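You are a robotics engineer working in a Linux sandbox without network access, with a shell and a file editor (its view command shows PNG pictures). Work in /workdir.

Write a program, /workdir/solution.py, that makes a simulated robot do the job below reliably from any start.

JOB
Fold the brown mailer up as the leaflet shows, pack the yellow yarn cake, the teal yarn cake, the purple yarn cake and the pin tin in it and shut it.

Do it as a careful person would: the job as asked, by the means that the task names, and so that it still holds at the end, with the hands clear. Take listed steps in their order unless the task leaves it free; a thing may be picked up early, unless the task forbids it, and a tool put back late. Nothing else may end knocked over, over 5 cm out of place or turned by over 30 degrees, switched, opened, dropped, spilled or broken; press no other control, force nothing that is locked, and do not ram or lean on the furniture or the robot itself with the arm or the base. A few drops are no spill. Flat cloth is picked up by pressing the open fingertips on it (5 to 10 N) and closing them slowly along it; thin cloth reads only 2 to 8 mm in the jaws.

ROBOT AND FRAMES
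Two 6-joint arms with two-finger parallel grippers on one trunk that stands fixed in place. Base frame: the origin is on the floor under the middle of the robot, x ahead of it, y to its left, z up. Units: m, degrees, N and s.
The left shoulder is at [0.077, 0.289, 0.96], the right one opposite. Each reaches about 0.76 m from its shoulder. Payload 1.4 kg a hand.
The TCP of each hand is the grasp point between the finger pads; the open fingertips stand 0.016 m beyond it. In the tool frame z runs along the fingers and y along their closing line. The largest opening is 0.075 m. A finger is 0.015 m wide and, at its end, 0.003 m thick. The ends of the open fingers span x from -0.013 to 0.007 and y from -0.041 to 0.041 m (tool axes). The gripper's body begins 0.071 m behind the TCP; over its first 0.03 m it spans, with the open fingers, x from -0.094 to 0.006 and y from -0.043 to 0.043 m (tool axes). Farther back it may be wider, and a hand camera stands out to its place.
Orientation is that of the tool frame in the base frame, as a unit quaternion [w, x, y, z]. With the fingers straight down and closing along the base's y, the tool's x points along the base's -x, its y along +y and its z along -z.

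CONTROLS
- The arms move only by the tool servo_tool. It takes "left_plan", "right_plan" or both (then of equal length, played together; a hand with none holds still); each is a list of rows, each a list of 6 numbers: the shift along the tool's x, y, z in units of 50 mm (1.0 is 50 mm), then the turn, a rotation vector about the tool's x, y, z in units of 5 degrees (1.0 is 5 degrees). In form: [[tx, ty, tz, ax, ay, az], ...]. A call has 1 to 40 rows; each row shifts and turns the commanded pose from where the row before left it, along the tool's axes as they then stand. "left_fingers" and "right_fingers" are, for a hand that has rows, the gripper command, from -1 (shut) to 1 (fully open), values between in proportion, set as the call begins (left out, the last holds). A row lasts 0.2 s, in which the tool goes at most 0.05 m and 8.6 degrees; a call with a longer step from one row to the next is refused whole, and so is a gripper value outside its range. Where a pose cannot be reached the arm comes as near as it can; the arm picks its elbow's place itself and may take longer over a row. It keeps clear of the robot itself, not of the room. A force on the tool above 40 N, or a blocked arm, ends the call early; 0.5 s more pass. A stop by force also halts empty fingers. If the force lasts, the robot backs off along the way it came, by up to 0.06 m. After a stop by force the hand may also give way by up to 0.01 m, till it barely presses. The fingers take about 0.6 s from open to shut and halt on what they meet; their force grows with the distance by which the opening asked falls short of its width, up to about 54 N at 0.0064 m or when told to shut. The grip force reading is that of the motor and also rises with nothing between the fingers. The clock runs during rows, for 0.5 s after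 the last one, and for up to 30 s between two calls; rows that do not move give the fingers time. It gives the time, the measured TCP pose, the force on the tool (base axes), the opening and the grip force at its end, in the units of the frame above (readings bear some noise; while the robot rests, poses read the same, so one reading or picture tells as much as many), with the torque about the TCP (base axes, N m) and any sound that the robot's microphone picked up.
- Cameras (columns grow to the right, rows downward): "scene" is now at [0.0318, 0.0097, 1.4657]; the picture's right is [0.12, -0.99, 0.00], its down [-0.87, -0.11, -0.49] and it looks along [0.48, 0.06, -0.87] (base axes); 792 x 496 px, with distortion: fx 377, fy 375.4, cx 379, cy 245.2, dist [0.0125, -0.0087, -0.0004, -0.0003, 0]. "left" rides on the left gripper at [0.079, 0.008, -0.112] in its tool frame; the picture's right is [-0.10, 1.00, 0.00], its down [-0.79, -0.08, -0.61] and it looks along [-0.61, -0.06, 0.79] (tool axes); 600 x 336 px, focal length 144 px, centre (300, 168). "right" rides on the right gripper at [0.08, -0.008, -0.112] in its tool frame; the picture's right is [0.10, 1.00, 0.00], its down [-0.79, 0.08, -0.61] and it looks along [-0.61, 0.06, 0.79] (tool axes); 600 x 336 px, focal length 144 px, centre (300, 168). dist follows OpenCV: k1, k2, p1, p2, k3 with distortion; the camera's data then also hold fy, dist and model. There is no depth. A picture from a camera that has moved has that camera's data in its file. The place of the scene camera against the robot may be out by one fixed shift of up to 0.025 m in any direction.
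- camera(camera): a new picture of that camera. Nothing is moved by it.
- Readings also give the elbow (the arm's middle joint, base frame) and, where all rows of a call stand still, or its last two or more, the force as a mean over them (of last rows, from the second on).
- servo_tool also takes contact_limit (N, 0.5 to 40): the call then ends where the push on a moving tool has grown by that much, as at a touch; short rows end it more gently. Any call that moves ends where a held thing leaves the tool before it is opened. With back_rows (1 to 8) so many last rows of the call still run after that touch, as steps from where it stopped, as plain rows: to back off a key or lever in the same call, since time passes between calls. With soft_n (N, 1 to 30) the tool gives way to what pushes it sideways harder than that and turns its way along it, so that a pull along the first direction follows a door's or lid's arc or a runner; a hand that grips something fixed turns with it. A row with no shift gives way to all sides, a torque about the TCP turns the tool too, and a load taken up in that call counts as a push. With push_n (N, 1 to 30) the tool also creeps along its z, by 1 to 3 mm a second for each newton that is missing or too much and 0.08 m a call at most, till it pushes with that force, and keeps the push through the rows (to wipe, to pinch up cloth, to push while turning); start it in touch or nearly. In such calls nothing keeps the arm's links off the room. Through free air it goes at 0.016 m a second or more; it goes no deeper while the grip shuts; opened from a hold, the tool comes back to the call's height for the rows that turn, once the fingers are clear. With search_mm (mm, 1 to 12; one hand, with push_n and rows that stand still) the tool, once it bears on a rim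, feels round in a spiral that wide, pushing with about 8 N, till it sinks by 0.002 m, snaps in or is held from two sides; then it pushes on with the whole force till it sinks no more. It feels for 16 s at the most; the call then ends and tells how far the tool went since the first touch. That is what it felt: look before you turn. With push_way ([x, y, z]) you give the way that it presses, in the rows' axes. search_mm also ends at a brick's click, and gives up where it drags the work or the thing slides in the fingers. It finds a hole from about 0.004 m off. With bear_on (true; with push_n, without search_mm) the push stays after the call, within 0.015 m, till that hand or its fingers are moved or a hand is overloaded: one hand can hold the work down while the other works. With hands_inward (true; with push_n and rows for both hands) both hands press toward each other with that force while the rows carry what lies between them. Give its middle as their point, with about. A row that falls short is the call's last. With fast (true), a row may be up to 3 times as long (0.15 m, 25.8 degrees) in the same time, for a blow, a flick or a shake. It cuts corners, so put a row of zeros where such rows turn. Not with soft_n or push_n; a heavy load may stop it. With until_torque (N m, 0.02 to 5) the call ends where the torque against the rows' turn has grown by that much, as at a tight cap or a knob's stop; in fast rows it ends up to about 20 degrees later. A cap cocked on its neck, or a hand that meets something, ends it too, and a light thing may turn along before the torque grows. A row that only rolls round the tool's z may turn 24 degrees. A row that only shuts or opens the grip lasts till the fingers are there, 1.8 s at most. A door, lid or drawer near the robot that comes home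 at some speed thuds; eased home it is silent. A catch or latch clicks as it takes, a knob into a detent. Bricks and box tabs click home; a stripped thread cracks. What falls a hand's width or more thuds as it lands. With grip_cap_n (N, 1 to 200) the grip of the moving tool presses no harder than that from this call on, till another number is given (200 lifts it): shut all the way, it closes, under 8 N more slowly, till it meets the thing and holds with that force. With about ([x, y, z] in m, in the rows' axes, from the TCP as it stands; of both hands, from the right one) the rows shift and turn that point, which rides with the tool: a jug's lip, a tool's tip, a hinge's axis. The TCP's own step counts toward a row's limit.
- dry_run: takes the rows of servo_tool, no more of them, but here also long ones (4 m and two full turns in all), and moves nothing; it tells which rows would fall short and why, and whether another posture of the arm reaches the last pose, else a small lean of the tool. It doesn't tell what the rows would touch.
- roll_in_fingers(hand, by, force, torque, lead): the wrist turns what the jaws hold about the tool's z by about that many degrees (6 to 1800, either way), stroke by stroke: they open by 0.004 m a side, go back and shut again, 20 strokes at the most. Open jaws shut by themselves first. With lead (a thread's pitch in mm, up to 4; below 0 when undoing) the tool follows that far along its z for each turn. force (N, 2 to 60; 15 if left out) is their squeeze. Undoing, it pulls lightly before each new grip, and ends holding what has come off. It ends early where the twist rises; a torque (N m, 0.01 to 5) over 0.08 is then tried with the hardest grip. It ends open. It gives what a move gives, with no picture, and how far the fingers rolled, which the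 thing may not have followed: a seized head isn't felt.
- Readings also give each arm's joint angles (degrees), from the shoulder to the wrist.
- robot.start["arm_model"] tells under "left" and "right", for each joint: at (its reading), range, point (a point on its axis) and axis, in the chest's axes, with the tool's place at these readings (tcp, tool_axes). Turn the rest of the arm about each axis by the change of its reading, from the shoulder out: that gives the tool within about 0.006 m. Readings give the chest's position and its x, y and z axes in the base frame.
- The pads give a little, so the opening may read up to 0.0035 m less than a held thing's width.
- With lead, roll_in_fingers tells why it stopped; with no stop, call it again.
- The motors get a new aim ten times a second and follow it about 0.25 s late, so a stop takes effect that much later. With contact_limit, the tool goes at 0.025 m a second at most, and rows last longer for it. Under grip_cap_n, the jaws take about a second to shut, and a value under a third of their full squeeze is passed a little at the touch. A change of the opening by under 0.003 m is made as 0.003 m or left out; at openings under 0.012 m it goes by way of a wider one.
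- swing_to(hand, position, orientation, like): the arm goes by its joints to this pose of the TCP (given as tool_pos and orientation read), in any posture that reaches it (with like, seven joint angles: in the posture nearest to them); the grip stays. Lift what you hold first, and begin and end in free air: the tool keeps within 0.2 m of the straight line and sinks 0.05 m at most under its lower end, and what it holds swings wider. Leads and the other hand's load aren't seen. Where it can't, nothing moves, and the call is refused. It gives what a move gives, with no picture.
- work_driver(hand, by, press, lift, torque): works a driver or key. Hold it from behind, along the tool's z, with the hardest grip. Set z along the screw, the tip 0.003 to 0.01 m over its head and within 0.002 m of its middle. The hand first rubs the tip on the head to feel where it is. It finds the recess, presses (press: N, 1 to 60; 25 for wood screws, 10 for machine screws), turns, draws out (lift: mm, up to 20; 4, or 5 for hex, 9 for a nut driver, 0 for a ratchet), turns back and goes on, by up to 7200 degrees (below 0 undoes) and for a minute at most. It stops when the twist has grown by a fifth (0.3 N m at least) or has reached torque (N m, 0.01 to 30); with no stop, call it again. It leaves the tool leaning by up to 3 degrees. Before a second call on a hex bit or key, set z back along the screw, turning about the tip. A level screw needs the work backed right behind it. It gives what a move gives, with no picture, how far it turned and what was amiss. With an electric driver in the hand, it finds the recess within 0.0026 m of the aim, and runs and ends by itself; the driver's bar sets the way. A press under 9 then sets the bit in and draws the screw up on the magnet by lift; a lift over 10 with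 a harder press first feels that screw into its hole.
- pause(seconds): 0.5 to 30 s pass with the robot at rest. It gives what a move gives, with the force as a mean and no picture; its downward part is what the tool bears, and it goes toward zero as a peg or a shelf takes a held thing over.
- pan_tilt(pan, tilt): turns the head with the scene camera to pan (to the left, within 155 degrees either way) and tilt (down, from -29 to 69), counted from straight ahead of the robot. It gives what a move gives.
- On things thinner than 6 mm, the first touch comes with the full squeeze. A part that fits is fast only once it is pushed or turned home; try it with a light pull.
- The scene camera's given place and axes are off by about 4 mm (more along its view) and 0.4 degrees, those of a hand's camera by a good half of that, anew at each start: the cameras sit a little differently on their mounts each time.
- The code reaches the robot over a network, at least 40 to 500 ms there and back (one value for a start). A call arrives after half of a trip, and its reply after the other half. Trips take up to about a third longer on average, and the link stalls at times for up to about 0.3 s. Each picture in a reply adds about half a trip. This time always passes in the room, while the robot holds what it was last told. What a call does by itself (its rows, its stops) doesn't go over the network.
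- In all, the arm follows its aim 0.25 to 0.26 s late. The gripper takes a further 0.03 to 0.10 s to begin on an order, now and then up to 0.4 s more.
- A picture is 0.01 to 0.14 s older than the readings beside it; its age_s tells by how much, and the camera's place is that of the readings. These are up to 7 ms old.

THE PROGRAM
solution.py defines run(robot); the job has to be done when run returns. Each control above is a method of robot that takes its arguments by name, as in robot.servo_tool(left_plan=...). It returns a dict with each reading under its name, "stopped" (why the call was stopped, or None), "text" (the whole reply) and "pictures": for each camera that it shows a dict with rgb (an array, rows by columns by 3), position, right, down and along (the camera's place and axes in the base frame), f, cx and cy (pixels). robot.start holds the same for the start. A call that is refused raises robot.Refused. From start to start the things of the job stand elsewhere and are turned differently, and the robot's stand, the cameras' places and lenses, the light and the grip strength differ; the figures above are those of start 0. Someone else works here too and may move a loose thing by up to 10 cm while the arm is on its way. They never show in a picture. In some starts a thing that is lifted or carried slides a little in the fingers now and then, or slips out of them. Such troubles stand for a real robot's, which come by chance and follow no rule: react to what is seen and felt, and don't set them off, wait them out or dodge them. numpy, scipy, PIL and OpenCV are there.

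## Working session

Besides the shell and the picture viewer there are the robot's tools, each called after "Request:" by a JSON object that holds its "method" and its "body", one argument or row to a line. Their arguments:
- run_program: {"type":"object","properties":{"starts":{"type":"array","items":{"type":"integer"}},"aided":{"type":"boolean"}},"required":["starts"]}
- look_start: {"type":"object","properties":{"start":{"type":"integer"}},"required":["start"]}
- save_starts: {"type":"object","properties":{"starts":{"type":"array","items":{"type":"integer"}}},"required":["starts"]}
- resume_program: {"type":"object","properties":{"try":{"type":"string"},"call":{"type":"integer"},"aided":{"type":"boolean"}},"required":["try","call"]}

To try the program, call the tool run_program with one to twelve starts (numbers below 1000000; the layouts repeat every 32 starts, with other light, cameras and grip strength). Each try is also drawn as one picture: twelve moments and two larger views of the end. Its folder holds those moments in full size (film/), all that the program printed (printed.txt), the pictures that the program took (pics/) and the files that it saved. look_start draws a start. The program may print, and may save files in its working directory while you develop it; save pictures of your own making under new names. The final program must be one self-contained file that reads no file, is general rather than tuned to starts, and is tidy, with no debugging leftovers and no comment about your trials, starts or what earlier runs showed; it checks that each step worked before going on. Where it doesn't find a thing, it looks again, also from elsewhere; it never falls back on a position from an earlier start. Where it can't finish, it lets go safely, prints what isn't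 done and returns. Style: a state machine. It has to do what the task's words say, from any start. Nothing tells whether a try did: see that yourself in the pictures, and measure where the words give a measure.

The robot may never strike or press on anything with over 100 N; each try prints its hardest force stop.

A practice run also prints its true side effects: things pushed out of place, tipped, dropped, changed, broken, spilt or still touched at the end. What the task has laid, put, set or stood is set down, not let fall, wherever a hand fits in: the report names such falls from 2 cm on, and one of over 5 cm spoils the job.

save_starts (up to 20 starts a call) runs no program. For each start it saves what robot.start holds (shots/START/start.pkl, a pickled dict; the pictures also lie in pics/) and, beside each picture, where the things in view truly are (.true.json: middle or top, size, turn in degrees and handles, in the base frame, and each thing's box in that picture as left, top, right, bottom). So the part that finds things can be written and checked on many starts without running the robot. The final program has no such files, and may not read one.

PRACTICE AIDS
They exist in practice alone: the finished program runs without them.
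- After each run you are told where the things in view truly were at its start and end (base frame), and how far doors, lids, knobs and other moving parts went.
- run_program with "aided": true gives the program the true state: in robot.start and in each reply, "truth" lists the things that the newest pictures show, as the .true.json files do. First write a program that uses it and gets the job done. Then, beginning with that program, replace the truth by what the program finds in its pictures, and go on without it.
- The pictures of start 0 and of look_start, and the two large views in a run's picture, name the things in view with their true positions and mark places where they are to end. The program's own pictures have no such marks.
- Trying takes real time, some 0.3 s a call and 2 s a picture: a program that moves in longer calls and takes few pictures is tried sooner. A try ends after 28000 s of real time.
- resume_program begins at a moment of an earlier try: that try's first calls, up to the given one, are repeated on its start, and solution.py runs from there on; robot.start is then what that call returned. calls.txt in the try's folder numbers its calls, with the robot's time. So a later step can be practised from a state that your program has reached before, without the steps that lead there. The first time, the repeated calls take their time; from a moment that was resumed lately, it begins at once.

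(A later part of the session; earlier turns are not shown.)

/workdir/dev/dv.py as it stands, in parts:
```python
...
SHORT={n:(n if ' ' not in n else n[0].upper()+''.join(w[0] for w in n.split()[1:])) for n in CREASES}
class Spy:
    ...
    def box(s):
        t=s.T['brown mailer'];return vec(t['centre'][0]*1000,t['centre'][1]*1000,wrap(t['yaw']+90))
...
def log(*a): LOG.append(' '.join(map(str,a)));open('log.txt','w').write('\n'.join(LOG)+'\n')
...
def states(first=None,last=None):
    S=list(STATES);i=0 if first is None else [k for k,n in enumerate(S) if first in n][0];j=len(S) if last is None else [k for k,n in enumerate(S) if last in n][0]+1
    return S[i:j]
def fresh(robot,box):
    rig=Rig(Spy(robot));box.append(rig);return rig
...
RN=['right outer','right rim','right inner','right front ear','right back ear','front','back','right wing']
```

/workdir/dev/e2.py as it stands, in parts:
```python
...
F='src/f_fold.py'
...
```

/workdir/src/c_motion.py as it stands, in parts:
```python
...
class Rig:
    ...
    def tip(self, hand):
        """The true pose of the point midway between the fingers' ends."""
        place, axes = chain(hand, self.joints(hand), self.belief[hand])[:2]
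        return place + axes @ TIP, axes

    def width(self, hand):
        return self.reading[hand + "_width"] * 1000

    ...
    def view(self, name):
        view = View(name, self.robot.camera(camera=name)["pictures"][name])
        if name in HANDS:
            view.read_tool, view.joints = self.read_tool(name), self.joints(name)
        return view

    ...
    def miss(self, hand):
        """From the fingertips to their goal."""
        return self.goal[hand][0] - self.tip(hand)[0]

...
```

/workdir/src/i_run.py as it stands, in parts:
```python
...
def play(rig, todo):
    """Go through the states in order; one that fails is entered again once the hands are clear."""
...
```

Request:
{"method": "run_program", "body": {
  "starts": [520,523,527,531,537]
}}

```text
start 520: the program ran to its end; ended at 1524 s after 720 calls; force stops 0; side effects: none; picture: runs/156_start520/film.png
truly, at the start (base frame, m): brown mailer middle [0.488, -0.113, 0.721], turned 26.0 degrees; yellow yarn cake middle [0.644, -0.238, 0.734], turned 166.0 degrees; brown mailer inside top [0.486, -0.11, 0.723], turned 26.0 degrees; teal yarn cake middle [0.496, -0.331, 0.734], turned 153.0 degrees; purple yarn cake middle [0.487, 0.233, 0.734], turned 9.0 degrees; pin tin middle [0.333, 0.2, 0.73], turned 5.0 degrees; brown mailer tuck flap middle [0.385, 0.097, 0.721], turned to -0.0 degrees (shut 90.0, open 0.0); brown mailer left lid wing middle [0.322, -0.016, 0.721], turned to 0.0 degrees (shut 90.0, open 0.0); brown mailer lid middle [0.418, 0.03, 0.721], turned to -0.0 degrees (shut 90.0, open 0.0); brown mailer left back ear middle [0.346, -0.094, 0.721], turned to 0.0 degrees (shut 90.0, open 0.0); brown mailer back wall middle [0.452, -0.041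, 0.721], turned to -0.0 degrees (shut 90.0, open 0.0); brown mailer right lid wing middle [0.513, 0.077, 0.721], turned to 0.0 degrees (shut 90.0, open 0.0); brown mailer left inner wall middle [0.322, -0.194, 0.721], turned to 0.0 degrees (shut 90.0, open 0.0); brown mailer left wall top middle [0.349, -0.181, 0.721], turned to 0.0 degrees (shut 90.0, open 0.0); brown mailer left outer wall middle [0.375, -0.168, 0.721], turned to -0.0 degrees (shut 90.0, open 0.0); brown mailer left front ear middle [0.416, -0.237, 0.721], turned to -0.0 degrees (shut 90.0, open 0.0)
truly, at the end (base frame, m): brown mailer middle [0.399, -0.005, 0.721], turned -90.0 degrees; purple yarn cake middle [0.394, 0.015, 0.737], turned -32.0 degrees; brown mailer right wall top middle [0.398, -0.1, 0.774], turned to 90.6 degrees (shut 90.0, open 0.0); brown mailer left wall top middle [0.399, 0.09, 0.774], turned to 92.3 degrees (shut 90.0, open 0.0); brown mailer right outer wall middle [0.398, -0.104, 0.748], turned to 89.5 degrees (shut 90.0, open 0.0); brown mailer left outer wall middle [0.399, 0.093, 0.748], turned to 89.5 degrees (shut 90.0, open 0.0); brown mailer right inner wall middle [0.398, -0.097, 0.748], turned to 88.7 degrees (shut 90.0, open 0.0); brown mailer right lid wing middle [0.399, -0.091, 0.753], turned to 94.9 degrees (shut 90.0, open 0.0); brown mailer left inner wall middle [0.399, 0.086, 0.748], turned to 87.0 degrees (shut 90.0, open 0.0); leaflet middle [0.677, 0.361, 0.853], turned -100.0 degrees
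truly, parts that move: brown mailer tuck flap turns from 90 (shut) to 0 (open) degrees: -0 at the start, -1.6 to 128.5 on the way, 88 at the end; brown mailer left lid wing turns from 90 (shut) to 0 (open) degrees: 0 at the start, 0 to 156.4 on the way, 93 at the end; brown mailer lid turns from 90 (shut) to 0 (open) degrees: -0 at the start, -33.9 to 91.5 on the way, 91.5 at the end; brown mailer left back ear turns from 90 (shut) to 0 (open) degrees: 0 at the start, -1 to 146.5 on the way, 89.5 at the end; brown mailer back wall turns from 90 (shut) to 0 (open) degrees: -0 at the start, -0.7 to 137.8 on the way, 91.1 at the end; brown mailer right lid wing turns from 90 (shut) to 0 (open) degrees: 0 at the start, 0 to 159.6 on the way, 94.9 at the end; brown mailer left inner wall turns from 90 (shut) to 0 (open) degrees: 0 at the start, 0 to 88.8 on the way, 87 at the end; brown mailer left wall top turns from 90 (shut) to 0 (open) degrees: 0 at the start, -0.2 to 94.1 on the way, 92.3 at the end
The mailer is folded, packed and shut.

start 523: the program ran to its end; ended at 1104 s after 498 calls; force stops 2, the hardest at 54 N; side effects: none; picture: runs/156_start523/film.png
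truly, at the start (base frame, m): brown mailer middle [0.385, -0.04, 0.721], turned -139.0 degrees; yellow yarn cake middle [0.396, -0.382, 0.734], turned 116.0 degrees; brown mailer inside top [0.388, -0.043, 0.723], turned -139.0 degrees; teal yarn cake middle [0.467, -0.294, 0.734], turned 153.0 degrees; purple yarn cake middle [0.355, 0.219, 0.734], turned 116.0 degrees; pin tin middle [0.259, 0.143, 0.73], turned -126.0 degrees; brown mailer front wall middle [0.333, 0.02, 0.721], turned to 0.0 degrees (shut 90.0, open 0.0); brown mailer left front ear middle [0.423, 0.097, 0.721], turned to -0.0 degrees (shut 90.0, open 0.0); brown mailer left outer wall middle [0.48, 0.042, 0.721], turned to -0.0 degrees (shut 90.0, open 0.0); brown mailer right front ear middle [0.244, -0.058, 0.721], turned to -0.0 degrees (shut 90.0, open 0.0); brown mailer left wall top middle [0.502, 0.061, 0.721], turned to 0.0 degrees (shut 90.0, open 0.0); brown mailer left inner wall middle [0.524, 0.081, 0.721], turned to 0.0 degrees (shut 90.0, open 0.0); brown mailer right outer wall middle [0.291, -0.122, 0.721], turned to -0.0 degrees (shut 90.0, open 0.0); brown mailer right inner wall middle [0.246, -0.161, 0.721], turned to 0.0 degrees (shut 90.0, open 0.0); brown mailer right wall top middle [0.268, -0.142, 0.721], turned to 0.0 degrees (shut 90.0, open 0.0); brown mailer back wall middle [0.438, -0.101, 0.721], turned to -0.0 degrees (shut 90.0, open 0.0)
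truly, at the end (base frame, m): brown mailer middle [0.314, -0.144, 0.774], turned -103.0 degrees; yellow yarn cake middle [0.396, -0.382, 0.734], turned 116.0 degrees; brown mailer inside top [0.316, -0.144, 0.77], turned -103.0 degrees; teal yarn cake middle [0.469, -0.396, 0.734], turned 153.0 degrees; purple yarn cake middle [0.282, 0.326, 0.734], turned 16.0 degrees; pin tin middle [0.252, 0.179, 0.73], turned -136.0 degrees; brown mailer right inner wall middle [0.348, -0.3, 0.793], turned to 4.8 degrees (shut 90.0, open 0.0); brown mailer right front ear middle [0.309, -0.245, 0.819], turned to 77.8 degrees (shut 90.0, open 0.0); brown mailer right wall top middle [0.325, -0.283, 0.786], turned to 10.2 degrees (shut 90.0, open 0.0); brown mailer right outer wall middle [0.307, -0.26, 0.779], turned to 51.8 degrees (shut 90.0, open 0.0); brown mailer right back ear middle [0.33, -0.247, 0.745], turned to 84.5 degrees (shut 90.0, open 0.0); brown mailer front wall middle [0.322, -0.145, 0.839], turned to 74.7 degrees (shut 90.0, open 0.0); door lever middle [0.089, 0.622, 1.021], turned to -0.0 degrees (shut 0.0, open 40.0); brown mailer right lid wing middle [0.409, -0.264, 0.739], turned to 66.5 degrees (shut 90.0, open 0.0); brown mailer back wall middle [0.354, -0.153, 0.721], turned to 74.5 degrees (shut 90.0, open 0.0); brown mailer lid middle [0.43, -0.171, 0.722], turned to 0.4 degrees (shut 90.0, open 0.0)
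truly, parts that move: brown mailer front wall turns from 90 (shut) to 0 (open) degrees: 0 at the start, 0 to 140.2 on the way, 74.7 at the end; brown mailer left front ear turns from 90 (shut) to 0 (open) degrees: -0 at the start, -0.7 to 156.4 on the way, 90.9 at the end; brown mailer left outer wall turns from 90 (shut) to 0 (open) degrees: -0 at the start, -0 to 84.7 on the way, 36.5 at the end; brown mailer right front ear turns from 90 (shut) to 0 (open) degrees: -0 at the start, -11.6 to 157.1 on the way, 77.8 at the end; brown mailer left wall top turns from 90 (shut) to 0 (open) degrees: 0 at the start, -0.3 to 6.6 on the way, 1.1 at the end; brown mailer left inner wall turns from 90 (shut) to 0 (open) degrees: 0 at the start, 0 to 44.8 on the way, 21.7 at the end; brown mailer right outer wall turns from 90 (shut) to 0 (open) degrees: -0 at the start, -0.2 to 91 on the way, 51.8 at the end; brown mailer right inner wall turns from 90 (shut) to 0 (open) degrees: 0 at the start, -9.8 to 45.2 on the way, 4.8 at the end
Could not gauge the arms at the work place: stopped in row 6 (left hand): the force on the tool passed its limit at 54 N (the readings are from after the stop); the commanded pose is now the measured one
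Could not roll the right wall over: the tabs of the right wall did not click into the floor
Could not roll the right wall over: stopped in row 2 (right hand): the force on the tool passed its limit at 40 N (the readings are from after the stop); the commanded pose is now the measured one
Could not roll the right wall over: the mailer is not to be seen
Could not roll the right wall over: the mailer is not to be seen
Not done: roll the right wall over; roll the left wall over; pack the first thing; pack the second thing; pack the third thing; pack the fourth thing; fold the left wing; fold the right wing; fold the tuck flap; tuck the lid in; press the lid shut

start 527: the program ran to its end; ended at 1456 s after 684 calls; force stops 0; side effects: none; picture: runs/156_start527/film.png
truly, at the start (base frame, m): brown mailer middle [0.414, -0.038, 0.721], turned -77.0 degrees; yellow yarn cake middle [0.305, -0.268, 0.734], turned 55.0 degrees; brown mailer inside top [0.418, -0.037, 0.723], turned -77.0 degrees; teal yarn cake middle [0.646, -0.208, 0.734], turned 55.0 degrees; purple yarn cake middle [0.406, 0.213, 0.734], turned -110.0 degrees; pin tin middle [0.367, 0.306, 0.73], turned 99.0 degrees; brown mailer right front ear middle [0.364, -0.172, 0.721], turned to -0.0 degrees (shut 90.0, open 0.0); brown mailer front wall middle [0.336, -0.057, 0.721], turned to 0.0 degrees (shut 90.0, open 0.0); brown mailer left inner wall middle [0.372, 0.141, 0.721], turned to 0.0 degrees (shut 90.0, open 0.0); brown mailer left wall top middle [0.379, 0.113, 0.721], turned to 0.0 degrees (shut 90.0, open 0.0); brown mailer right outer wall middle [0.443, -0.16, 0.721], turned to -0.0 degrees (shut 90.0, open 0.0); brown mailer left front ear middle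 [0.31, 0.059, 0.721], turned to -0.0 degrees (shut 90.0, open 0.0); brown mailer right wall top middle [0.45, -0.189, 0.721], turned to 0.0 degrees (shut 90.0, open 0.0); brown mailer left outer wall middle [0.385, 0.083, 0.721], turned to -0.0 degrees (shut 90.0, open 0.0); brown mailer right inner wall middle [0.456, -0.217, 0.721], turned to 0.0 degrees (shut 90.0, open 0.0); brown mailer left back ear middle [0.464, 0.095, 0.721], turned to 0.0 degrees (shut 90.0, open 0.0)
truly, at the end (base frame, m): brown mailer middle [0.395, -0.014, 0.721], turned -89.0 degrees; purple yarn cake middle [0.393, 0.006, 0.737], turned -122.0 degrees; brown mailer right wall top middle [0.396, -0.109, 0.775], turned to 88.9 degrees (shut 90.0, open 0.0); brown mailer right outer wall middle [0.396, -0.112, 0.748], turned to 89.5 degrees (shut 90.0, open 0.0); brown mailer right inner wall middle [0.396, -0.105, 0.749], turned to 90.3 degrees (shut 90.0, open 0.0); brown mailer right lid wing middle [0.397, -0.1, 0.753], turned to 93.4 degrees (shut 90.0, open 0.0); brown mailer left wall top middle [0.394, 0.081, 0.774], turned to 92.2 degrees (shut 90.0, open 0.0); brown mailer left outer wall middle [0.394, 0.085, 0.748], turned to 89.5 degrees (shut 90.0, open 0.0); brown mailer left inner wall middle [0.394, 0.078, 0.748], turned to 87.0 degrees (shut 90.0, open 0.0); leaflet middle [0.653, 0.369, 0.853], turned -75.0 degrees; brown mailer front wall middle [0.341, -0.015, 0.748], turned to 89.3 degrees (shut 90.0, open 0.0); brown mailer tuck flap middle [0.344, -0.015, 0.747], turned to 88.0 degrees (shut 90.0, open 0.0); brown mailer lid middle [0.396, -0.014, 0.772], turned to 91.5 degrees (shut 90.0, open 0.0)
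truly, parts that move: brown mailer right front ear turns from 90 (shut) to 0 (open) degrees: -0 at the start, -14.1 to 154.7 on the way, 89.5 at the end; brown mailer front wall turns from 90 (shut) to 0 (open) degrees: 0 at the start, 0 to 141.4 on the way, 89.3 at the end; brown mailer left inner wall turns from 90 (shut) to 0 (open) degrees: 0 at the start, 0 to 89 on the way, 87 at the end; brown mailer left wall top turns from 90 (shut) to 0 (open) degrees: 0 at the start, -0.2 to 98 on the way, 92.2 at the end; brown mailer right outer wall turns from 90 (shut) to 0 (open) degrees: -0 at the start, -0.1 to 91.8 on the way, 89.5 at the end; brown mailer left front ear turns from 90 (shut) to 0 (open) degrees: -0 at the start, -0.7 to 151.2 on the way, 89.5 at the end; brown mailer right wall top turns from 90 (shut) to 0 (open) degrees: 0 at the start, -0.4 to 95.5 on the way, 88.9 at the end; brown mailer left outer wall turns from 90 (shut) to 0 (open) degrees: -0 at the start, -0.1 to 90.5 on the way, 89.5 at the end
The mailer is folded, packed and shut.

start 531: the program ran to its end; ended at 1475 s after 727 calls; force stops 1, the hardest at 40 N; side effects: none; picture: runs/156_start531/film.png
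truly, at the start (base frame, m): brown mailer middle [0.516, -0.1, 0.721], turned 155.0 degrees; yellow yarn cake middle [0.57, -0.366, 0.734], turned 124.0 degrees; brown mailer inside top [0.515, -0.103, 0.723], turned 155.0 degrees; teal yarn cake middle [0.385, -0.388, 0.734], turned 76.0 degrees; purple yarn cake middle [0.427, 0.121, 0.734], turned -86.0 degrees; pin tin middle [0.52, 0.184, 0.73], turned 107.0 degrees; brown mailer tuck flap middle [0.417, -0.312, 0.721], turned to -0.0 degrees (shut 90.0, open 0.0); leaflet middle [0.735, 0.356, 0.853], turned -90.0 degrees; brown mailer right lid wing middle [0.352, -0.2, 0.721], turned to 0.0 degrees (shut 90.0, open 0.0); brown mailer lid middle [0.449, -0.244, 0.721], turned to -0.0 degrees (shut 90.0, open 0.0); brown mailer left lid wing middle [0.545, -0.29, 0.721], turned to 0.0 degrees (shut 90.0, open 0.0)
truly, at the end (base frame, m): brown mailer middle [0.404, -0.011, 0.721], turned -91.0 degrees; teal yarn cake middle [0.399, -0.069, 0.737], turned 122.0 degrees; purple yarn cake middle [0.397, 0.007, 0.737], turned -160.0 degrees; brown mailer right wall top middle [0.403, -0.106, 0.775], turned to 89.2 degrees (shut 90.0, open 0.0); brown mailer right front ear middle [0.372, -0.105, 0.747], turned to 89.5 degrees (shut 90.0, open 0.0); brown mailer right outer wall middle [0.402, -0.109, 0.748], turned to 89.5 degrees (shut 90.0, open 0.0); brown mailer right inner wall middle [0.403, -0.102, 0.749], turned to 90.0 degrees (shut 90.0, open 0.0); brown mailer right lid wing middle [0.403, -0.097, 0.753], turned to 92.4 degrees (shut 90.0, open 0.0); brown mailer left wall top middle [0.405, 0.084, 0.774], turned to 92.4 degrees (shut 90.0, open 0.0); brown mailer left outer wall middle [0.405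, 0.088, 0.748], turned to 89.5 degrees (shut 90.0, open 0.0); brown mailer left inner wall middle [0.405, 0.081, 0.748], turned to 86.9 degrees (shut 90.0, open 0.0); brown mailer left lid wing middle [0.405, 0.075, 0.753], turned to 93.5 degrees (shut 90.0, open 0.0)
truly, parts that move: brown mailer tuck flap turns from 90 (shut) to 0 (open) degrees: -0 at the start, -1.8 to 128.2 on the way, 88 at the end; brown mailer right lid wing turns from 90 (shut) to 0 (open) degrees: 0 at the start, 0 to 155.6 on the way, 92.4 at the end; brown mailer lid turns from 90 (shut) to 0 (open) degrees: -0 at the start, -31.1 to 91.5 on the way, 91.5 at the end; brown mailer left lid wing turns from 90 (shut) to 0 (open) degrees: 0 at the start, 0 to 157.4 on the way, 93.5 at the end; brown mailer right back ear turns from 90 (shut) to 0 (open) degrees: 0 at the start, -6.3 to 143.7 on the way, 89.5 at the end; brown mailer back wall turns from 90 (shut) to 0 (open) degrees: -0 at the start, -0.7 to 137.7 on the way, 91.1 at the end; brown mailer left back ear turns from 90 (shut) to 0 (open) degrees: 0 at the start, -1 to 146.5 on the way, 89.5 at the end; brown mailer right outer wall turns from 90 (shut) to 0 (open) degrees: -0 at the start, -0.4 to 91.9 on the way, 89.5 at the end
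Could not lift the left edge: stopped in row 1 (left hand): the force on the tool passed its limit at 40 N (the readings are from after the stop); the commanded pose is now the measured one
The mailer is folded, packed and shut.

start 537: the program ran to its end; ended at 1529 s after 746 calls; force stops 0; side effects: none; picture: runs/156_start537/film.png
truly, at the start (base frame, m): brown mailer middle [0.364, -0.082, 0.721], turned 45.0 degrees; yellow yarn cake middle [0.229, -0.279, 0.734], turned 113.0 degrees; brown mailer inside top [0.361, -0.08, 0.723], turned 45.0 degrees; teal yarn cake middle [0.301, -0.307, 0.734], turned 171.0 degrees; purple yarn cake middle [0.38, 0.212, 0.734], turned -26.0 degrees; pin tin middle [0.254, 0.207, 0.73], turned -82.0 degrees; brown mailer right lid wing middle [0.326, 0.106, 0.721], turned to 0.0 degrees (shut 90.0, open 0.0); brown mailer left front ear middle [0.335, -0.222, 0.721], turned to -0.0 degrees (shut 90.0, open 0.0); brown mailer right back ear middle [0.392, 0.057, 0.721], turned to 0.0 degrees (shut 90.0, open 0.0); brown mailer lid middle [0.251, 0.031, 0.721], turned to -0.0 degrees (shut 90.0, open 0.0); brown mailer front wall middle [0.42, -0.139, 0.721], turned to 0.0 degrees (shut 90.0, open 0.0); brown mailer tuck flap middle [0.198, 0.084, 0.721], turned to -0.0 degrees (shut 90.0, open 0.0); brown mailer back wall middle [0.307, -0.025, 0.721], turned to -0.0 degrees (shut 90.0, open 0.0); brown mailer left outer wall middle [0.275, -0.17, 0.721], turned to -0.0 degrees (shut 90.0, open 0.0); brown mailer left wall top middle [0.254, -0.192, 0.721], turned to 0.0 degrees (shut 90.0, open 0.0); brown mailer left inner wall middle [0.233, -0.212, 0.721], turned to 0.0 degrees (shut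 90.0, open 0.0)
truly, at the end (base frame, m): yellow yarn cake middle [0.403, -0.078, 0.737], turned 107.0 degrees; pin tin middle [0.428, -0.038, 0.733], turned -96.0 degrees; leaflet middle [0.593, 0.399, 0.853], turned -83.0 degrees; brown mailer right wall top middle [0.404, -0.114, 0.775], turned to 88.8 degrees (shut 90.0, open 0.0); brown mailer right outer wall middle [0.404, -0.118, 0.748], turned to 89.5 degrees (shut 90.0, open 0.0); brown mailer right inner wall middle [0.404, -0.111, 0.749], turned to 90.4 degrees (shut 90.0, open 0.0); brown mailer left wall top middle [0.405, 0.076, 0.774], turned to 92.1 degrees (shut 90.0, open 0.0); brown mailer left outer wall middle [0.405, 0.079, 0.748], turned to 89.5 degrees (shut 90.0, open 0.0); brown mailer left inner wall middle [0.405, 0.072, 0.748], turned to 87.2 degrees (shut 90.0, open 0.0); brown mailer left lid wing middle [0.405, 0.068, 0.753], turned to 89.5 degrees (shut 90.0, open 0.0); brown mailer front wall middle [0.35, -0.019, 0.748], turned to 89.4 degrees (shut 90.0, open 0.0); brown mailer tuck flap middle [0.353, -0.019, 0.747], turned to 88.0 degrees (shut 90.0, open 0.0); brown mailer lid middle [0.405, -0.019, 0.772], turned to 91.5 degrees (shut 90.0, open 0.0)
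truly, parts that move: brown mailer right lid wing turns from 90 (shut) to 0 (open) degrees: 0 at the start, 0 to 157 on the way, 93.3 at the end; brown mailer left front ear turns from 90 (shut) to 0 (open) degrees: -0 at the start, -17.4 to 154.9 on the way, 89.5 at the end; brown mailer right back ear turns from 90 (shut) to 0 (open) degrees: 0 at the start, -6.8 to 141.9 on the way, 89.5 at the end; brown mailer lid turns from 90 (shut) to 0 (open) degrees: -0 at the start, -31.1 to 91.5 on the way, 91.5 at the end; brown mailer front wall turns from 90 (shut) to 0 (open) degrees: 0 at the start, 0 to 142.5 on the way, 89.4 at the end; brown mailer tuck flap turns from 90 (shut) to 0 (open) degrees: -0 at the start, -1.5 to 133.7 on the way, 88 at the end; brown mailer back wall turns from 90 (shut) to 0 (open) degrees: -0 at the start, -0.6 to 138 on the way, 91 at the end; brown mailer left outer wall turns from 90 (shut) to 0 (open) degrees: -0 at the start, -0.1 to 90.5 on the way, 89.5 at the end
The mailer is folded, packed and shut.
```

```bash
cd /workdir; ls runs/156_start523/pics | tr '\n' ' '; ls runs/156_start523/film; tail -75 runs/156_start523/calls.txt | awk '{printf "%s:%s:%s ",$1,$2,substr($4,1,5)}'; sed -n '/^def raise_side/,$p' src/f_fold.py
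```

```text
000_left.json 000_left.png 000_right.json 000_right.png 000_scene.json 000_scene.png 006_scene.json 006_scene.png 007_scene.json 007_scene.png 009_left.json 009_left.png 012_left.json 012_left.png 015_left.json 015_left.png 018_left.json 018_left.png 020_left.json 020_left.png 023_left.json 023_left.png 027_right.json 027_right.png 029_right.json 029_right.png 032_right.json 032_right.png 034_right.json 034_right.png 037_right.json 037_right.png 040_right.json 040_right.png 042_scene.json 042_scene.png 043_scene.json 043_scene.png 044_scene.json 044_scene.png 051_left.json 051_left.png 065_scene.json 065_scene.png 072_right.json 072_right.png 086_scene.json 086_scene.png 092_left.json 092_left.png 114_scene.json 114_scene.png 120_left.json 120_left.png 133_scene.json 133_scene.png 139_left.json 139_left.png 152_scene.json 152_scene.png 163_scene.json 163_scene.png 173_scene.json 173_scene.png 183_scene.json 183_scene.png 184_scene.json 184_scene.png 186_left.json 186_left.png 188_left.json 188_left.png 190_left.json 190_left.png 193_left.json 193_left.png 195_left.json 195_left.png 197_left.json 197_left.png 200_right.json 200_right.png 203_right.json 203_right.png 205_right.json 205_right.png 207_right.json 207_right.png 209_right.json 209_right.png 211_right.json 211_right.png 214_scene.json 214_scene.png 215_scene.json 215_scene.png 216_scene.json 216_scene.png 231_right.json 231_right.png 233_scene.json 233_scene.png 234_scene.json 234_scene.png 248_right.json 248_right.png 250_scene.json 250_scene.png 251_scene.json 251_scene.png 266_left.json 266_left.png 268_scene.json 268_scene.png 269_scene.json 269_scene.png 282_scene.json 282_scene.png 283_scene.json 283_scene.png 309_scene.json 309_scene.png 310_scene.json 310_scene.png 319_scene.json 319_scene.png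 342_scene.json 342_scene.png 343_scene.json 343_scene.png 350_scene.json 350_scene.png 369_scene.json 369_scene.png 370_scene.json 370_scene.png 377_scene.json 377_scene.png 396_scene.json 396_scene.png 397_scene.json 397_scene.png 404_scene.json 404_scene.png 417_scene.json 417_scene.png 418_scene.json 418_scene.png 426_scene.json 426_scene.png 439_scene.json 439_scene.png 440_scene.json 440_scene.png 446_scene.json 446_scene.png 477_scene.json 477_scene.png 479_scene.json 479_scene.png 481_scene.json 481_scene.png 491_scene.json 491_scene.png 492_scene.json 492_scene.png 497_scene.json 497_scene.png 527_scene.json 527_scene.png 529_scene.json 529_scene.png 531_scene.json 531_scene.png 533_scene.json 533_scene.png 535_scene.json 535_scene.png 537_scene.json 537_scene.png 539_scene.json 539_scene.png 541_scene.json 541_scene.png 00_0s.png
01_121s.png
02_264s.png
03_430s.png
04_633s.png
05_726s.png
06_842s.png
07_910s.png
08_1016s.png
09_1093s.png
10_1098s.png
11_1104s.png
424:953.3:servo 425:955.7:servo 426:957.4:servo 427:959.6:servo 428:962.5:servo 429:969.1:servo 430:971.6:servo 431:973.2:servo 432:975.3:servo 433:978.0:servo 434:980.9:servo 435:981.2:camer 436:983.6:pan_t 437:983.9:camer 438:986.4:pan_t 439:986.8:camer 440:992.1:servo 441:994.6:servo 442:995.8:servo 443:998.3:servo 444:1005.0:servo 445:1006.6:servo 446:1008.3:servo 447:1010.9:servo 448:1014.9:servo 449:1015.2:camer 450:1016.0:camer 451:1020.5:servo 452:1022.9:servo 453:1025.4:servo 454:1027.2:servo 455:1027.5:camer 456:1031.4:servo 457:1033.5:servo 458:1035.1:servo 459:1036.7:servo 460:1038.1:servo 461:1039.7:servo 462:1041.5:servo 463:1043.3:servo 464:1045.2:servo 465:1047.0:servo 466:1049.0:servo 467:1050.8:servo 468:1052.4:servo 469:1053.9:servo 470:1055.4:servo 471:1058.0:servo 472:1059.7:servo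 473:1061.5:servo 474:1064.1:servo 475:1067.0:servo 476:1068.1:swing 477:1074.8:servo 478:1075.9:servo 479:1077.5:servo 480:1079.2:servo 481:1081.8:servo 482:1084.7:servo 483:1085.8:swing 484:1086.1:camer 485:1088.0:pan_t 486:1088.4:camer 487:1090.5:pan_t 488:1090.8:camer 489:1093.2:pan_t 490:1093.5:camer 491:1095.6:pan_t 492:1096.0:camer 493:1097.9:pan_t 494:1098.2:camer 495:1100.3:pan_t 496:1100.6:camer 497:1103.0:pan_t 498:1103.3:camer def raise_side(rig, hand, most):
    """Scoop a side up until its outer wall stands; it sinks back about half way."""
    def under(y, z):
        return touching(sided(hand, 0, y, z), UP, rx(-SIDE[hand] * 62) @ stance(hand, 18), 60, -UP)

    rising = ((10, 0, 22), 18), ((25, 2, 26), 18), ((45, 6, 30), 20), ((68, 11, 35), 24), ((most, 17, 39), 28)
    sinking = (68, 11, 35), (50, 7, 31), (30, 3, 27)
    hold_front(rig, OTHER[hand])
    work(rig, hand, under(228, 40), 60, step=30)
    work(rig, hand, under(222, 1.5), step=10)
    work(rig, hand, under(190, 1.5), step=6)
    work(rig, hand, [side_aim(hand, angles, 30, 62, lean, 60, 1, 0.8) for angles, lean in rising], step=8, hold=20)
    work(rig, hand, [side_aim(hand, angles, 30, 62, 28, 60, 1) for angles in sinking], step=10)
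    lift_off(rig, hand)
    park(rig, hand)
    let_go(rig, OTHER[hand])
    rig.shape[hand + " inner"] = 20
    check_crease(rig, hand + " outer", 32, 47, 20, 0)


def ear_grip(hand, back, ear=90):
    """The pose in which the fingers pinch a folded back ear."""
    name = hand + " back ear"
    frame, shift = panel_frames({"back": back, name: ear})[name]
    square = panel_frames({"back": 90, name: 90})[name][0]
    return frame @ sided(hand, 84, 123, CARD / 2) + shift, frame @ square.T @ stance(hand, 48)


def hold_back_ear(rig, hand):
    """Pinch a back ear, which lets the hand hold the mailer down and draw the back wall upright."""
    angles = rig.belief.angles()
    grip = ear_grip(hand, angles["back"], angles[hand + " back ear"])
    pinch(rig, hand, above(grip, 60), grip, 30, 20)
    work(rig, hand, (*ear_grip(hand, 78), -7 * UP), least=3)
    look_held(rig, {"back": 78, hand + " back ear": 90})


def hold_side(rig, hand):
    """Pinch a finished side wall and press it on the table."""
    grip = sided(hand, -7, 94.8, 41), stance(hand, 57)
    pinch(rig, hand, (grip[0] + vec(-8, 0, 80), grip[1]), grip, 30, 15, 10)
    work(rig, hand, (*grip, -7 * UP), least=3)
    look(rig)


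# The ways of rolling a side over: the angles of its three creases, the fingertip's distance from the rim, the
# hand's tilt, its opening, the finger that bears and its push.
FIRST_ROLL = [((25, 0, 24), 24, 50, 40, -1, 0), ((40, 0, 24), 22, 50, 40, -1, 1), ((57, 0, 24), 20, 48, 40, -1, 1.5),
              ((75, 0, 24), 18, 46, 40, -1, 2), ((89, 0, 24), 17, 44, 40, -1, 3), ((90, 20, 26), 16, 40, 40, -1, 6),
              ((90, 45, 28), 16, 32, 40, -1, 6), ((90, 65, 30), 16, 24, 40, -1, 6), ((90, 85, 32), 16, 15, 34, -1, 6),
              ((90, 88, 50), 19, 8, 27, -1, 5), ((90, 82, 75), 22, 3, 19, -1, 3)]
SECOND_ROLL = [((15, 0, 0), -16, 45, 40, 1, 0), ((45, 0, 0), -16, 45, 40, 1, 1), ((70, 0, 0), -14, 40, 34, 1, 2),
               ((90, 0, 0), -8, 30, 28, 1, 3), ((90, 55, 60), 9, 18, 22, -1, 6), ((90, 85, 60), 9, 10, 19, -1, 13),
               ((90, 82, 75), 22, 3, 19, -1, 3)]
TWISTS = (10, 60), (17, 72), (24, 80), (32, 84)  # the pinch's turn, and the force of the couple that turns it


def roll_over(rig, hand, first):
    """Push a side's outer wall upright and roll its inner wall over the ears.

    The fingertip bears close to the rim, so that the rim's crease gives before the inner wall's does.
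    """
    stages = FIRST_ROLL if rig.shape[hand + " rim"] + rig.shape[hand + " inner"] < 60 else SECOND_ROLL
    aims = [side_aim(hand, angles, radius, tilt, 40, *rest) for angles, radius, tilt, *rest in stages]
    work(rig, hand, above(aims[0], 60), 40, step=30, grip_cap_n=200)
    work(rig, hand, aims[0], step=15)
    for aim, (angles, _, _, opening, *_) in zip(aims[1:], stages[1:]):
        work(rig, hand, aim, opening, step=8, least=3 if angles[1] else 1, hold=2 * bool(angles[1]))
        if first and 50 < angles[1] < 70:
            work(rig, OTHER[hand], (*ear_grip(OTHER[hand], 87), -7 * UP), least=3)


def twist_aim(hand, reach, twist, down=0, couple=0):
    """The aim of a pinch that reaches so far down the doubled side wall and is turned inwards by this angle.

    The outer pad bears on the wall's top while the inner fingertip drags the inner wall down.
    """
    sine, cosine, thick = np.sin(twist * RAD), np.cos(twist * RAD), 9.8
    axes = rx(SIDE[hand] * twist) @ stance(hand, 38)
    depth = (reach + thick * sine) / cosine
    opening = thick * cosine + depth * sine
    place = sided(hand, 0, 99.7 - thick, 57.6 - depth) + sided(hand, 0, cosine, sine) * opening / 2
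    return place, axes, vec(0, 0, -down, SIDE[hand] * couple * min(reach, 28), 0, 0)


def look_at_side(rig, hand):
    """Look whether a side that was rolled stands or has sprung back; gives the creases that its tabs lock."""
    square = {"front", "back", *(f"{hand} {name}" for name in ("front ear", "back ear", "outer", "rim", "inner"))}
    sprung = side_creases(hand, 52, 40, 68), side_creases(hand, 48, 0, 24)
    look(rig, dict.fromkeys(square - rig.locked, 90), *sprung, spread=6)
    return square


def roll_side(rig, hand, first):
    """Roll an inner wall over, pinch the doubled wall and twist it till the tabs click into the floor.

    If they do not, a deeper grip follows; once they have, one more grip drives them all the way in.
    """
    if hand + " rim" in rig.shape:
        look_at_side(rig, hand)
    (hold_back_ear if first else hold_side)(rig, OTHER[hand])
    rig.shape.setdefault(hand + " rim", 0)
    if rig.shape[hand + " outer"] < 78:
        roll_over(rig, hand, first)
    else:
        work(rig, hand, [above(twist_aim(hand, 22, 0), 60), twist_aim(hand, 22, 0)], 24, step=20, grip_cap_n=200)
    for grip in range(3):
        seated = grip > 0 and rig.clicks > 0
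        reach = 35 if grip and not seated else 22
        if grip:
            work(rig, hand, twist_aim(hand, reach, 0, 2), 20, least=4)
        work(rig, hand, twist_aim(hand, reach, 0, 5, 10), 0, hold=8, grip_cap_n=200)
        if not grip:
            let_go(rig, OTHER[hand])
        work(rig, hand, [twist_aim(hand, reach, twist, 13, couple) for twist, couple in TWISTS], least=3, hold=15)
        work(rig, hand, twist_aim(hand, reach, 26, 6, 27), 0, least=4, hold=3, grip_cap_n=15)
        work(rig, hand, twist_aim(hand, reach, 20, 1), 30, least=3, hold=1)
        if seated or grip and not rig.clicks:
            break
    work(rig, hand, twist_aim(hand, 22, 0), 34, least=3, hold=1, grip_cap_n=200)
    lift_off(rig, hand)
    park(rig, hand)
    square = look_at_side(rig, hand)
    if not rig.clicks or rig.shape[hand + " outer"] < 78:
        raise Failure(f"the tabs of the {hand} wall did not click into the floor")
    rig.locked, rig.clicks = rig.locked | square, 0
```

View /workdir/runs/156_start523/film.png

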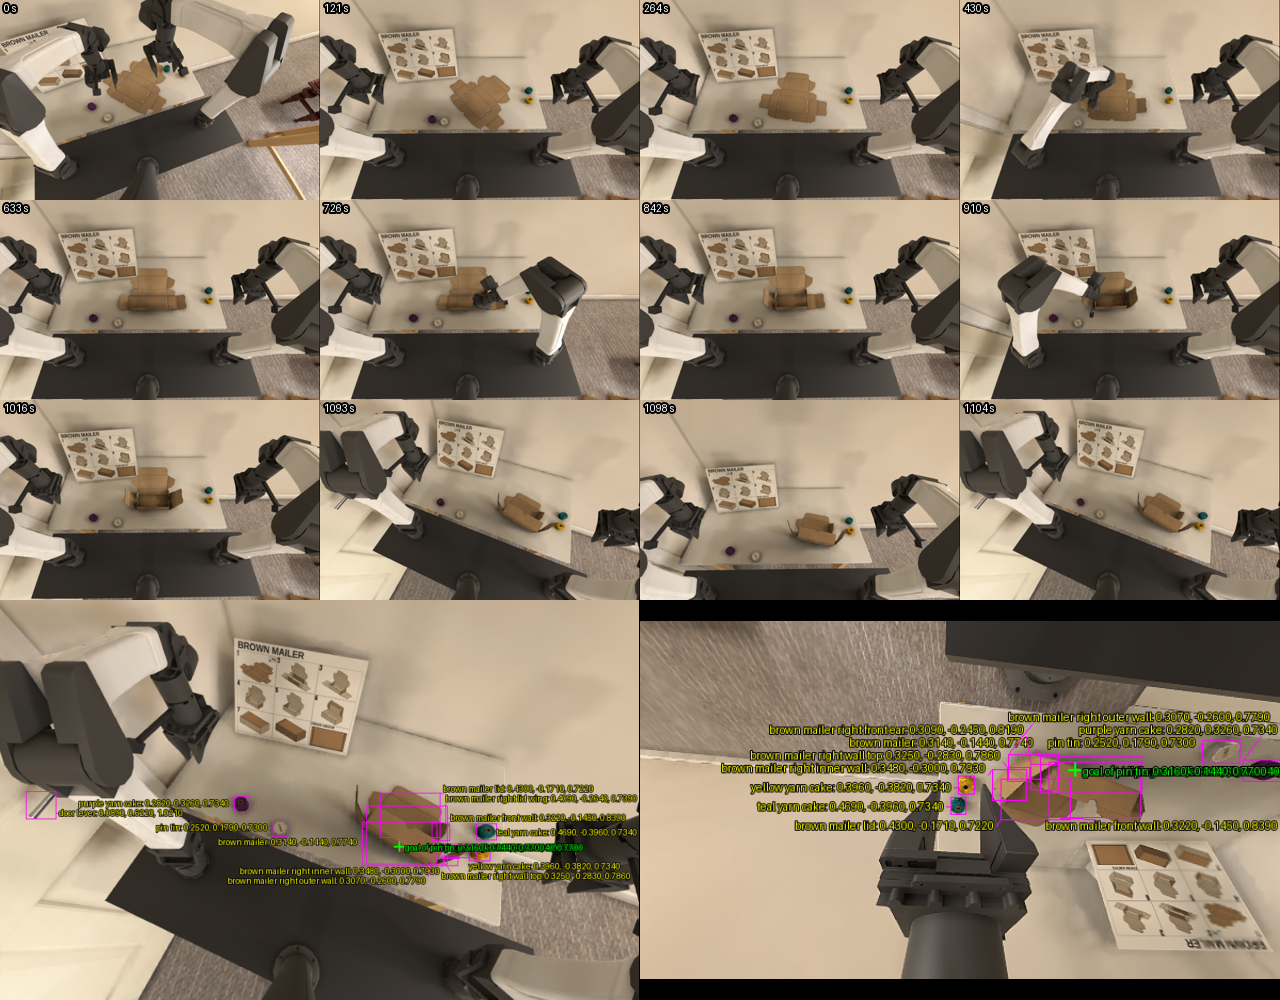

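```bash
cd /workdir; python3 - <<'E'
import cv2,numpy as np
R='runs/156_start523/pics/'
ims=[]
for n in ('439','440','446','477','491','497'):
    im=cv2.imread(R+n+'_scene.png');c=im[110:330,230:530];c=cv2.resize(c,None,fx=2,fy=2,interpolation=cv2.INTER_CUBIC);cv2.putText(c,n,(5,20),0,.7,(0,0,255),2);ims.append(c)
cv2.imwrite('pics/t.png',np.vstack([np.hstack(ims[:3]),np.hstack(ims[3:])]))
E
sed -n 150,215p runs/156_start523/calls.txt | awk '{printf "%s:%s:%s ",$1,$2,substr($4,1,5)}'; echo; sed -n 385,424p runs/156_start523/calls.txt | awk '{printf "%s:%s:%s ",$1,$2,substr($4,1,5)}'; ls runs/156_start523; grep -n "def look_held" -A14 src/*.py;  grep -n "def side_aim" -B8 -A14 src/f_fold.py
```

```text
150:276.7:servo 151:278.4:servo 152:280.4:servo 153:283.1:servo 154:283.4:camer 155:284.2:camer 156:288.8:servo 157:289.1:camer 158:292.5:servo 159:292.8:camer 160:296.0:servo 161:296.3:camer 162:300.9:servo 163:301.2:camer 164:304.0:servo 165:304.3:camer 166:308.1:servo 167:308.4:camer 168:312.2:servo 169:316.1:servo 170:316.4:camer 171:319.7:servo 172:320.1:camer 173:323.3:servo 174:323.6:camer 175:328.2:servo 176:328.5:camer 177:331.3:servo 178:331.6:camer 179:335.4:servo 180:335.7:camer 181:339.1:servo 182:339.4:camer 183:340.2:camer 184:340.8:camer 185:345.8:servo 186:347.9:servo 187:349.2:servo 188:350.5:servo 189:351.7:servo 190:353.2:servo 191:355.2:servo 192:357.1:servo 193:358.6:servo 194:364.3:servo 195:366.5:servo 196:369.2:servo 197:370.6:servo 198:371.0:camer 199:374.4:servo 200:374.7:camer 201:375.9:camer 202:379.6:servo 203:381.7:servo 204:382.9:servo 205:384.1:servo 206:385.6:servo 207:387.6:servo 208:389.5:servo 209:390.9:servo 210:397.0:servo 211:399.0:servo 212:401.7:servo 213:403.1:servo 214:403.4:camer 215:406.1:servo 
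385:858.5:camer 386:862.3:servo 387:864.3:servo 388:866.8:servo 389:875.7:servo 390:877.1:servo 391:880.8:servo 392:883.5:servo 393:886.5:servo 394:888.2:servo 395:889.8:servo 396:892.5:servo 397:896.4:servo 398:896.7:camer 399:897.7:camer 400:902.0:servo 401:904.5:servo 402:905.8:servo 403:908.2:servo 404:910.0:servo 405:910.4:camer 406:914.2:servo 407:916.2:servo 408:917.7:servo 409:919.2:servo 410:920.7:servo 411:922.2:servo 412:924.0:servo 413:925.9:servo 414:927.7:servo 415:929.6:servo 416:931.4:servo 417:933.3:servo 418:935.1:servo 419:937.8:servo 420:939.4:servo 421:941.0:servo 422:943.8:servo 423:946.8:servo 424:953.3:servo calls.txt
film
film.png
pics
printed.txt
solution.py
src/f_fold.py:30:def look_held(rig, held):
src/f_fold.py-31-    """Find the mailer while a hand holds these creases at these angles; they spring back afterwards."""
src/f_fold.py-32-    shape = dict(rig.shape)
src/f_fold.py-33-    look(rig, held, spread=2)
src/f_fold.py-34-    rig.shape = shape
src/f_fold.py-35-
src/f_fold.py-36-
src/f_fold.py-37-def pry(rig, hand, crease, length, axes, tilt):
src/f_fold.py-38-    """Raise a flap a little: one finger pins the card just behind its crease, the other levers its edge up."""
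src/f_fold.py-39-    outward, wide, press = sided(hand, 0, 1, 0), length + 10, 18
src/f_fold.py-40-    level, corner = -132 / length, UP * (CARD / 2 + 6.5 * abs(axes[2, 0]))
src/f_fold.py-41-    closing = axes[:, 1] * np.sign(axes[:, 1] @ outward)
src/f_fold.py-42-
src/f_fold.py-43-    def aim(height, angle, down=0, share=0):
src/f_fold.py-44-        lever = rx(SIDE[hand] * angle)
204-    check_crease(rig, hand + " back ear", 60, 82, 40, 0)
205-
206-
207-def side_creases(hand, *angles):
208-    """The angles of a side's three creases: of the outer wall, of the narrow rim and of the inner wall."""
209-    return {f"{hand} {name}": angle for name, angle in zip(("outer", "rim", "inner"), angles)}
210-
211-
212:def side_aim(hand, angles, radius, tilt, lean, opening, finger, force=0):
213-    """The aim at which the inner (-1) or outer (1) fingertip holds a side at these angles, bearing on its inner wall."""
214-    frame, shift = panel_frames(side_creases(hand, *angles))[hand + " inner"]
215-    axes = rx(-SIDE[hand] * tilt) @ stance(hand, lean)
216-    place = frame @ sided(hand, 0, 158.1 + radius, 0) + shift
217-    push = force * frame @ sided(hand, 0, 0.2 * (finger < 0), 1)
218-    return *touching(place, -frame[:, 2], axes, opening, sided(hand, 0, finger, 0)), push
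219-
220-
221-def raise_side(rig, hand, most):
222-    """Scoop a side up until its outer wall stands; it sinks back about half way."""
223-    def under(y, z):
224-        return touching(sided(hand, 0, y, z), UP, rx(-SIDE[hand] * 62) @ stance(hand, 18), 60, -UP)
225-
226-    rising = ((10, 0, 22), 18), ((25, 2, 26), 18), ((45, 6, 30), 20), ((68, 11, 35), 24), ((most, 17, 39), 28)
```

View /workdir/pics/t.png

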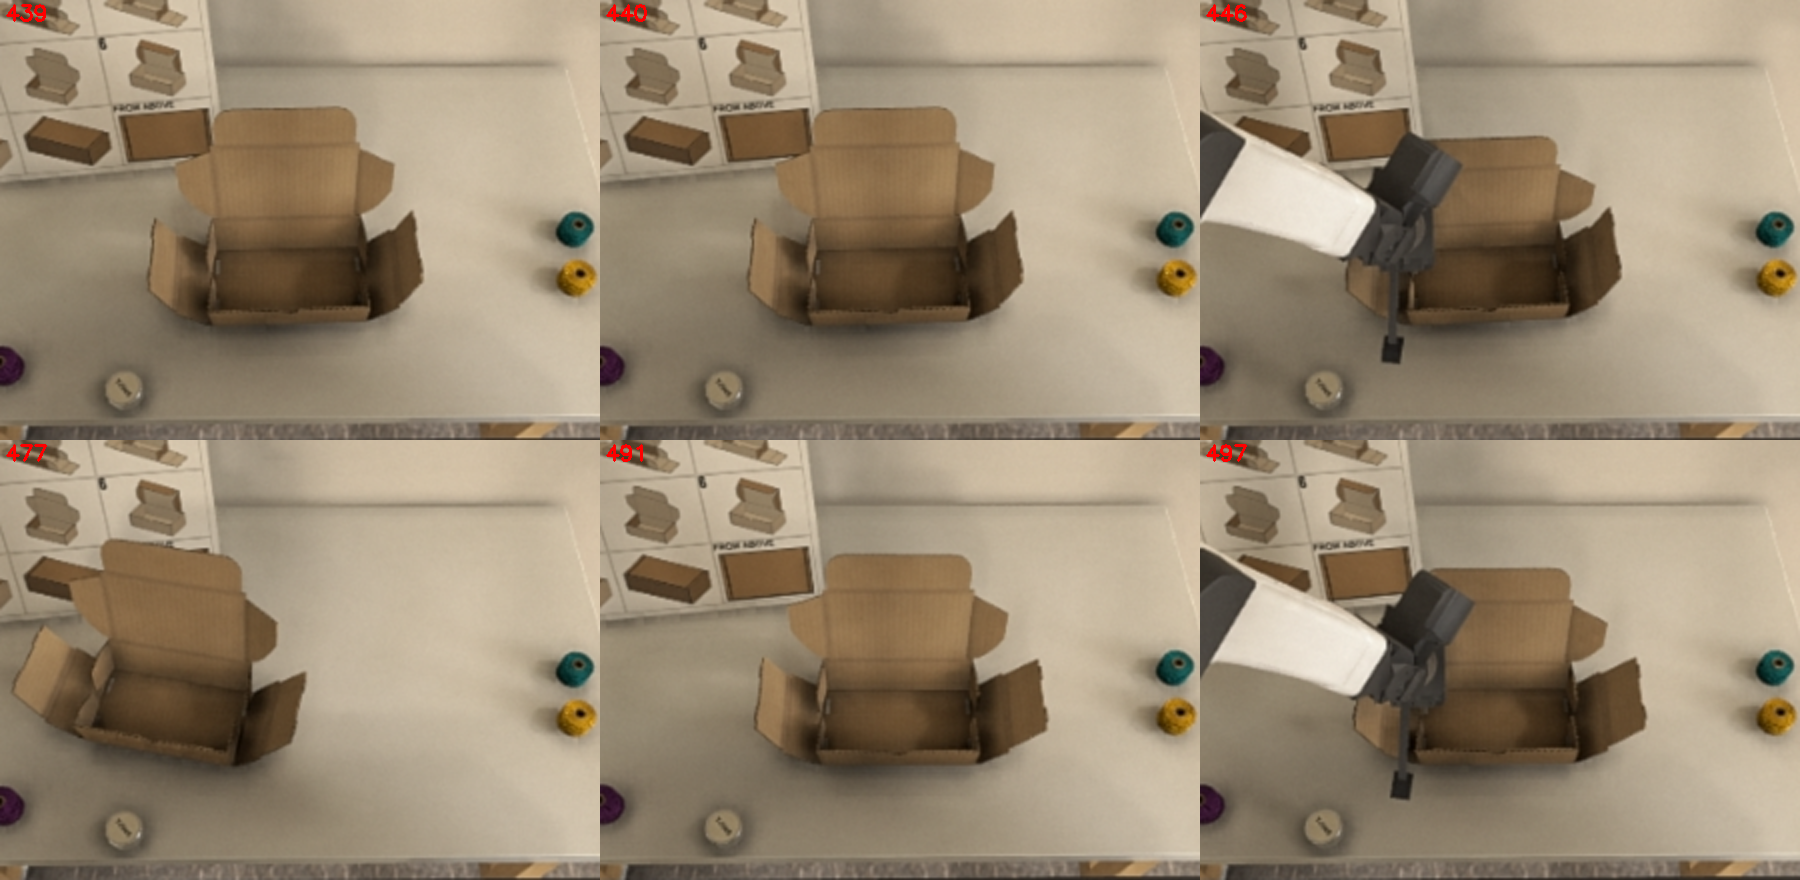

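```bash
cd /workdir; grep -n "swing" runs/156_start523/calls.txt | head; cat > solution.py <<'E'
exec(open('/workdir/dev/dv.py').read())
@dev
def run(robot,box):
    rig=fresh(robot,box)
    play(rig,states(None,"raise the right wall"))
    _w=work
    def w(rig_,h,*a,**k):
        _w(rig_,h,*a,**k)
        if rig.tip('right')[0][2]>900: return
        rig.view('scene');got=dict(rig.robot.fresh);o,F=rig.belief.box()
        log(f'[{rig.robot.n}] {h[0]} tip{F.T@(rig.tip(h)[0]-o)} m{F.T@rig.miss(h)} w{rig.width(h):.1f} Lw{rig.width("left"):.1f} Lm{F.T@rig.miss("left") if rig.goal["left"] else ""}',*[f'{SHORT[n]}:{got[n]:.0f}' for n in RN+['left back ear'] if n in got],rig.robot.box(),rig.robot.T['brown mailer'].get('tilt'),rig.clicks)
    globals()['work']=w
    globals()['TRIES']=1
    play(rig,states("roll the right","roll the right"))
E
```

```text
2:2 3.6 s swing_to
3:3 4.7 s swing_to
91:91 165.2 s swing_to
135:135 243.0 s swing_to
270:270 555.5 s swing_to
476:476 1068.1 s swing_to
483:483 1085.8 s swing_to
```

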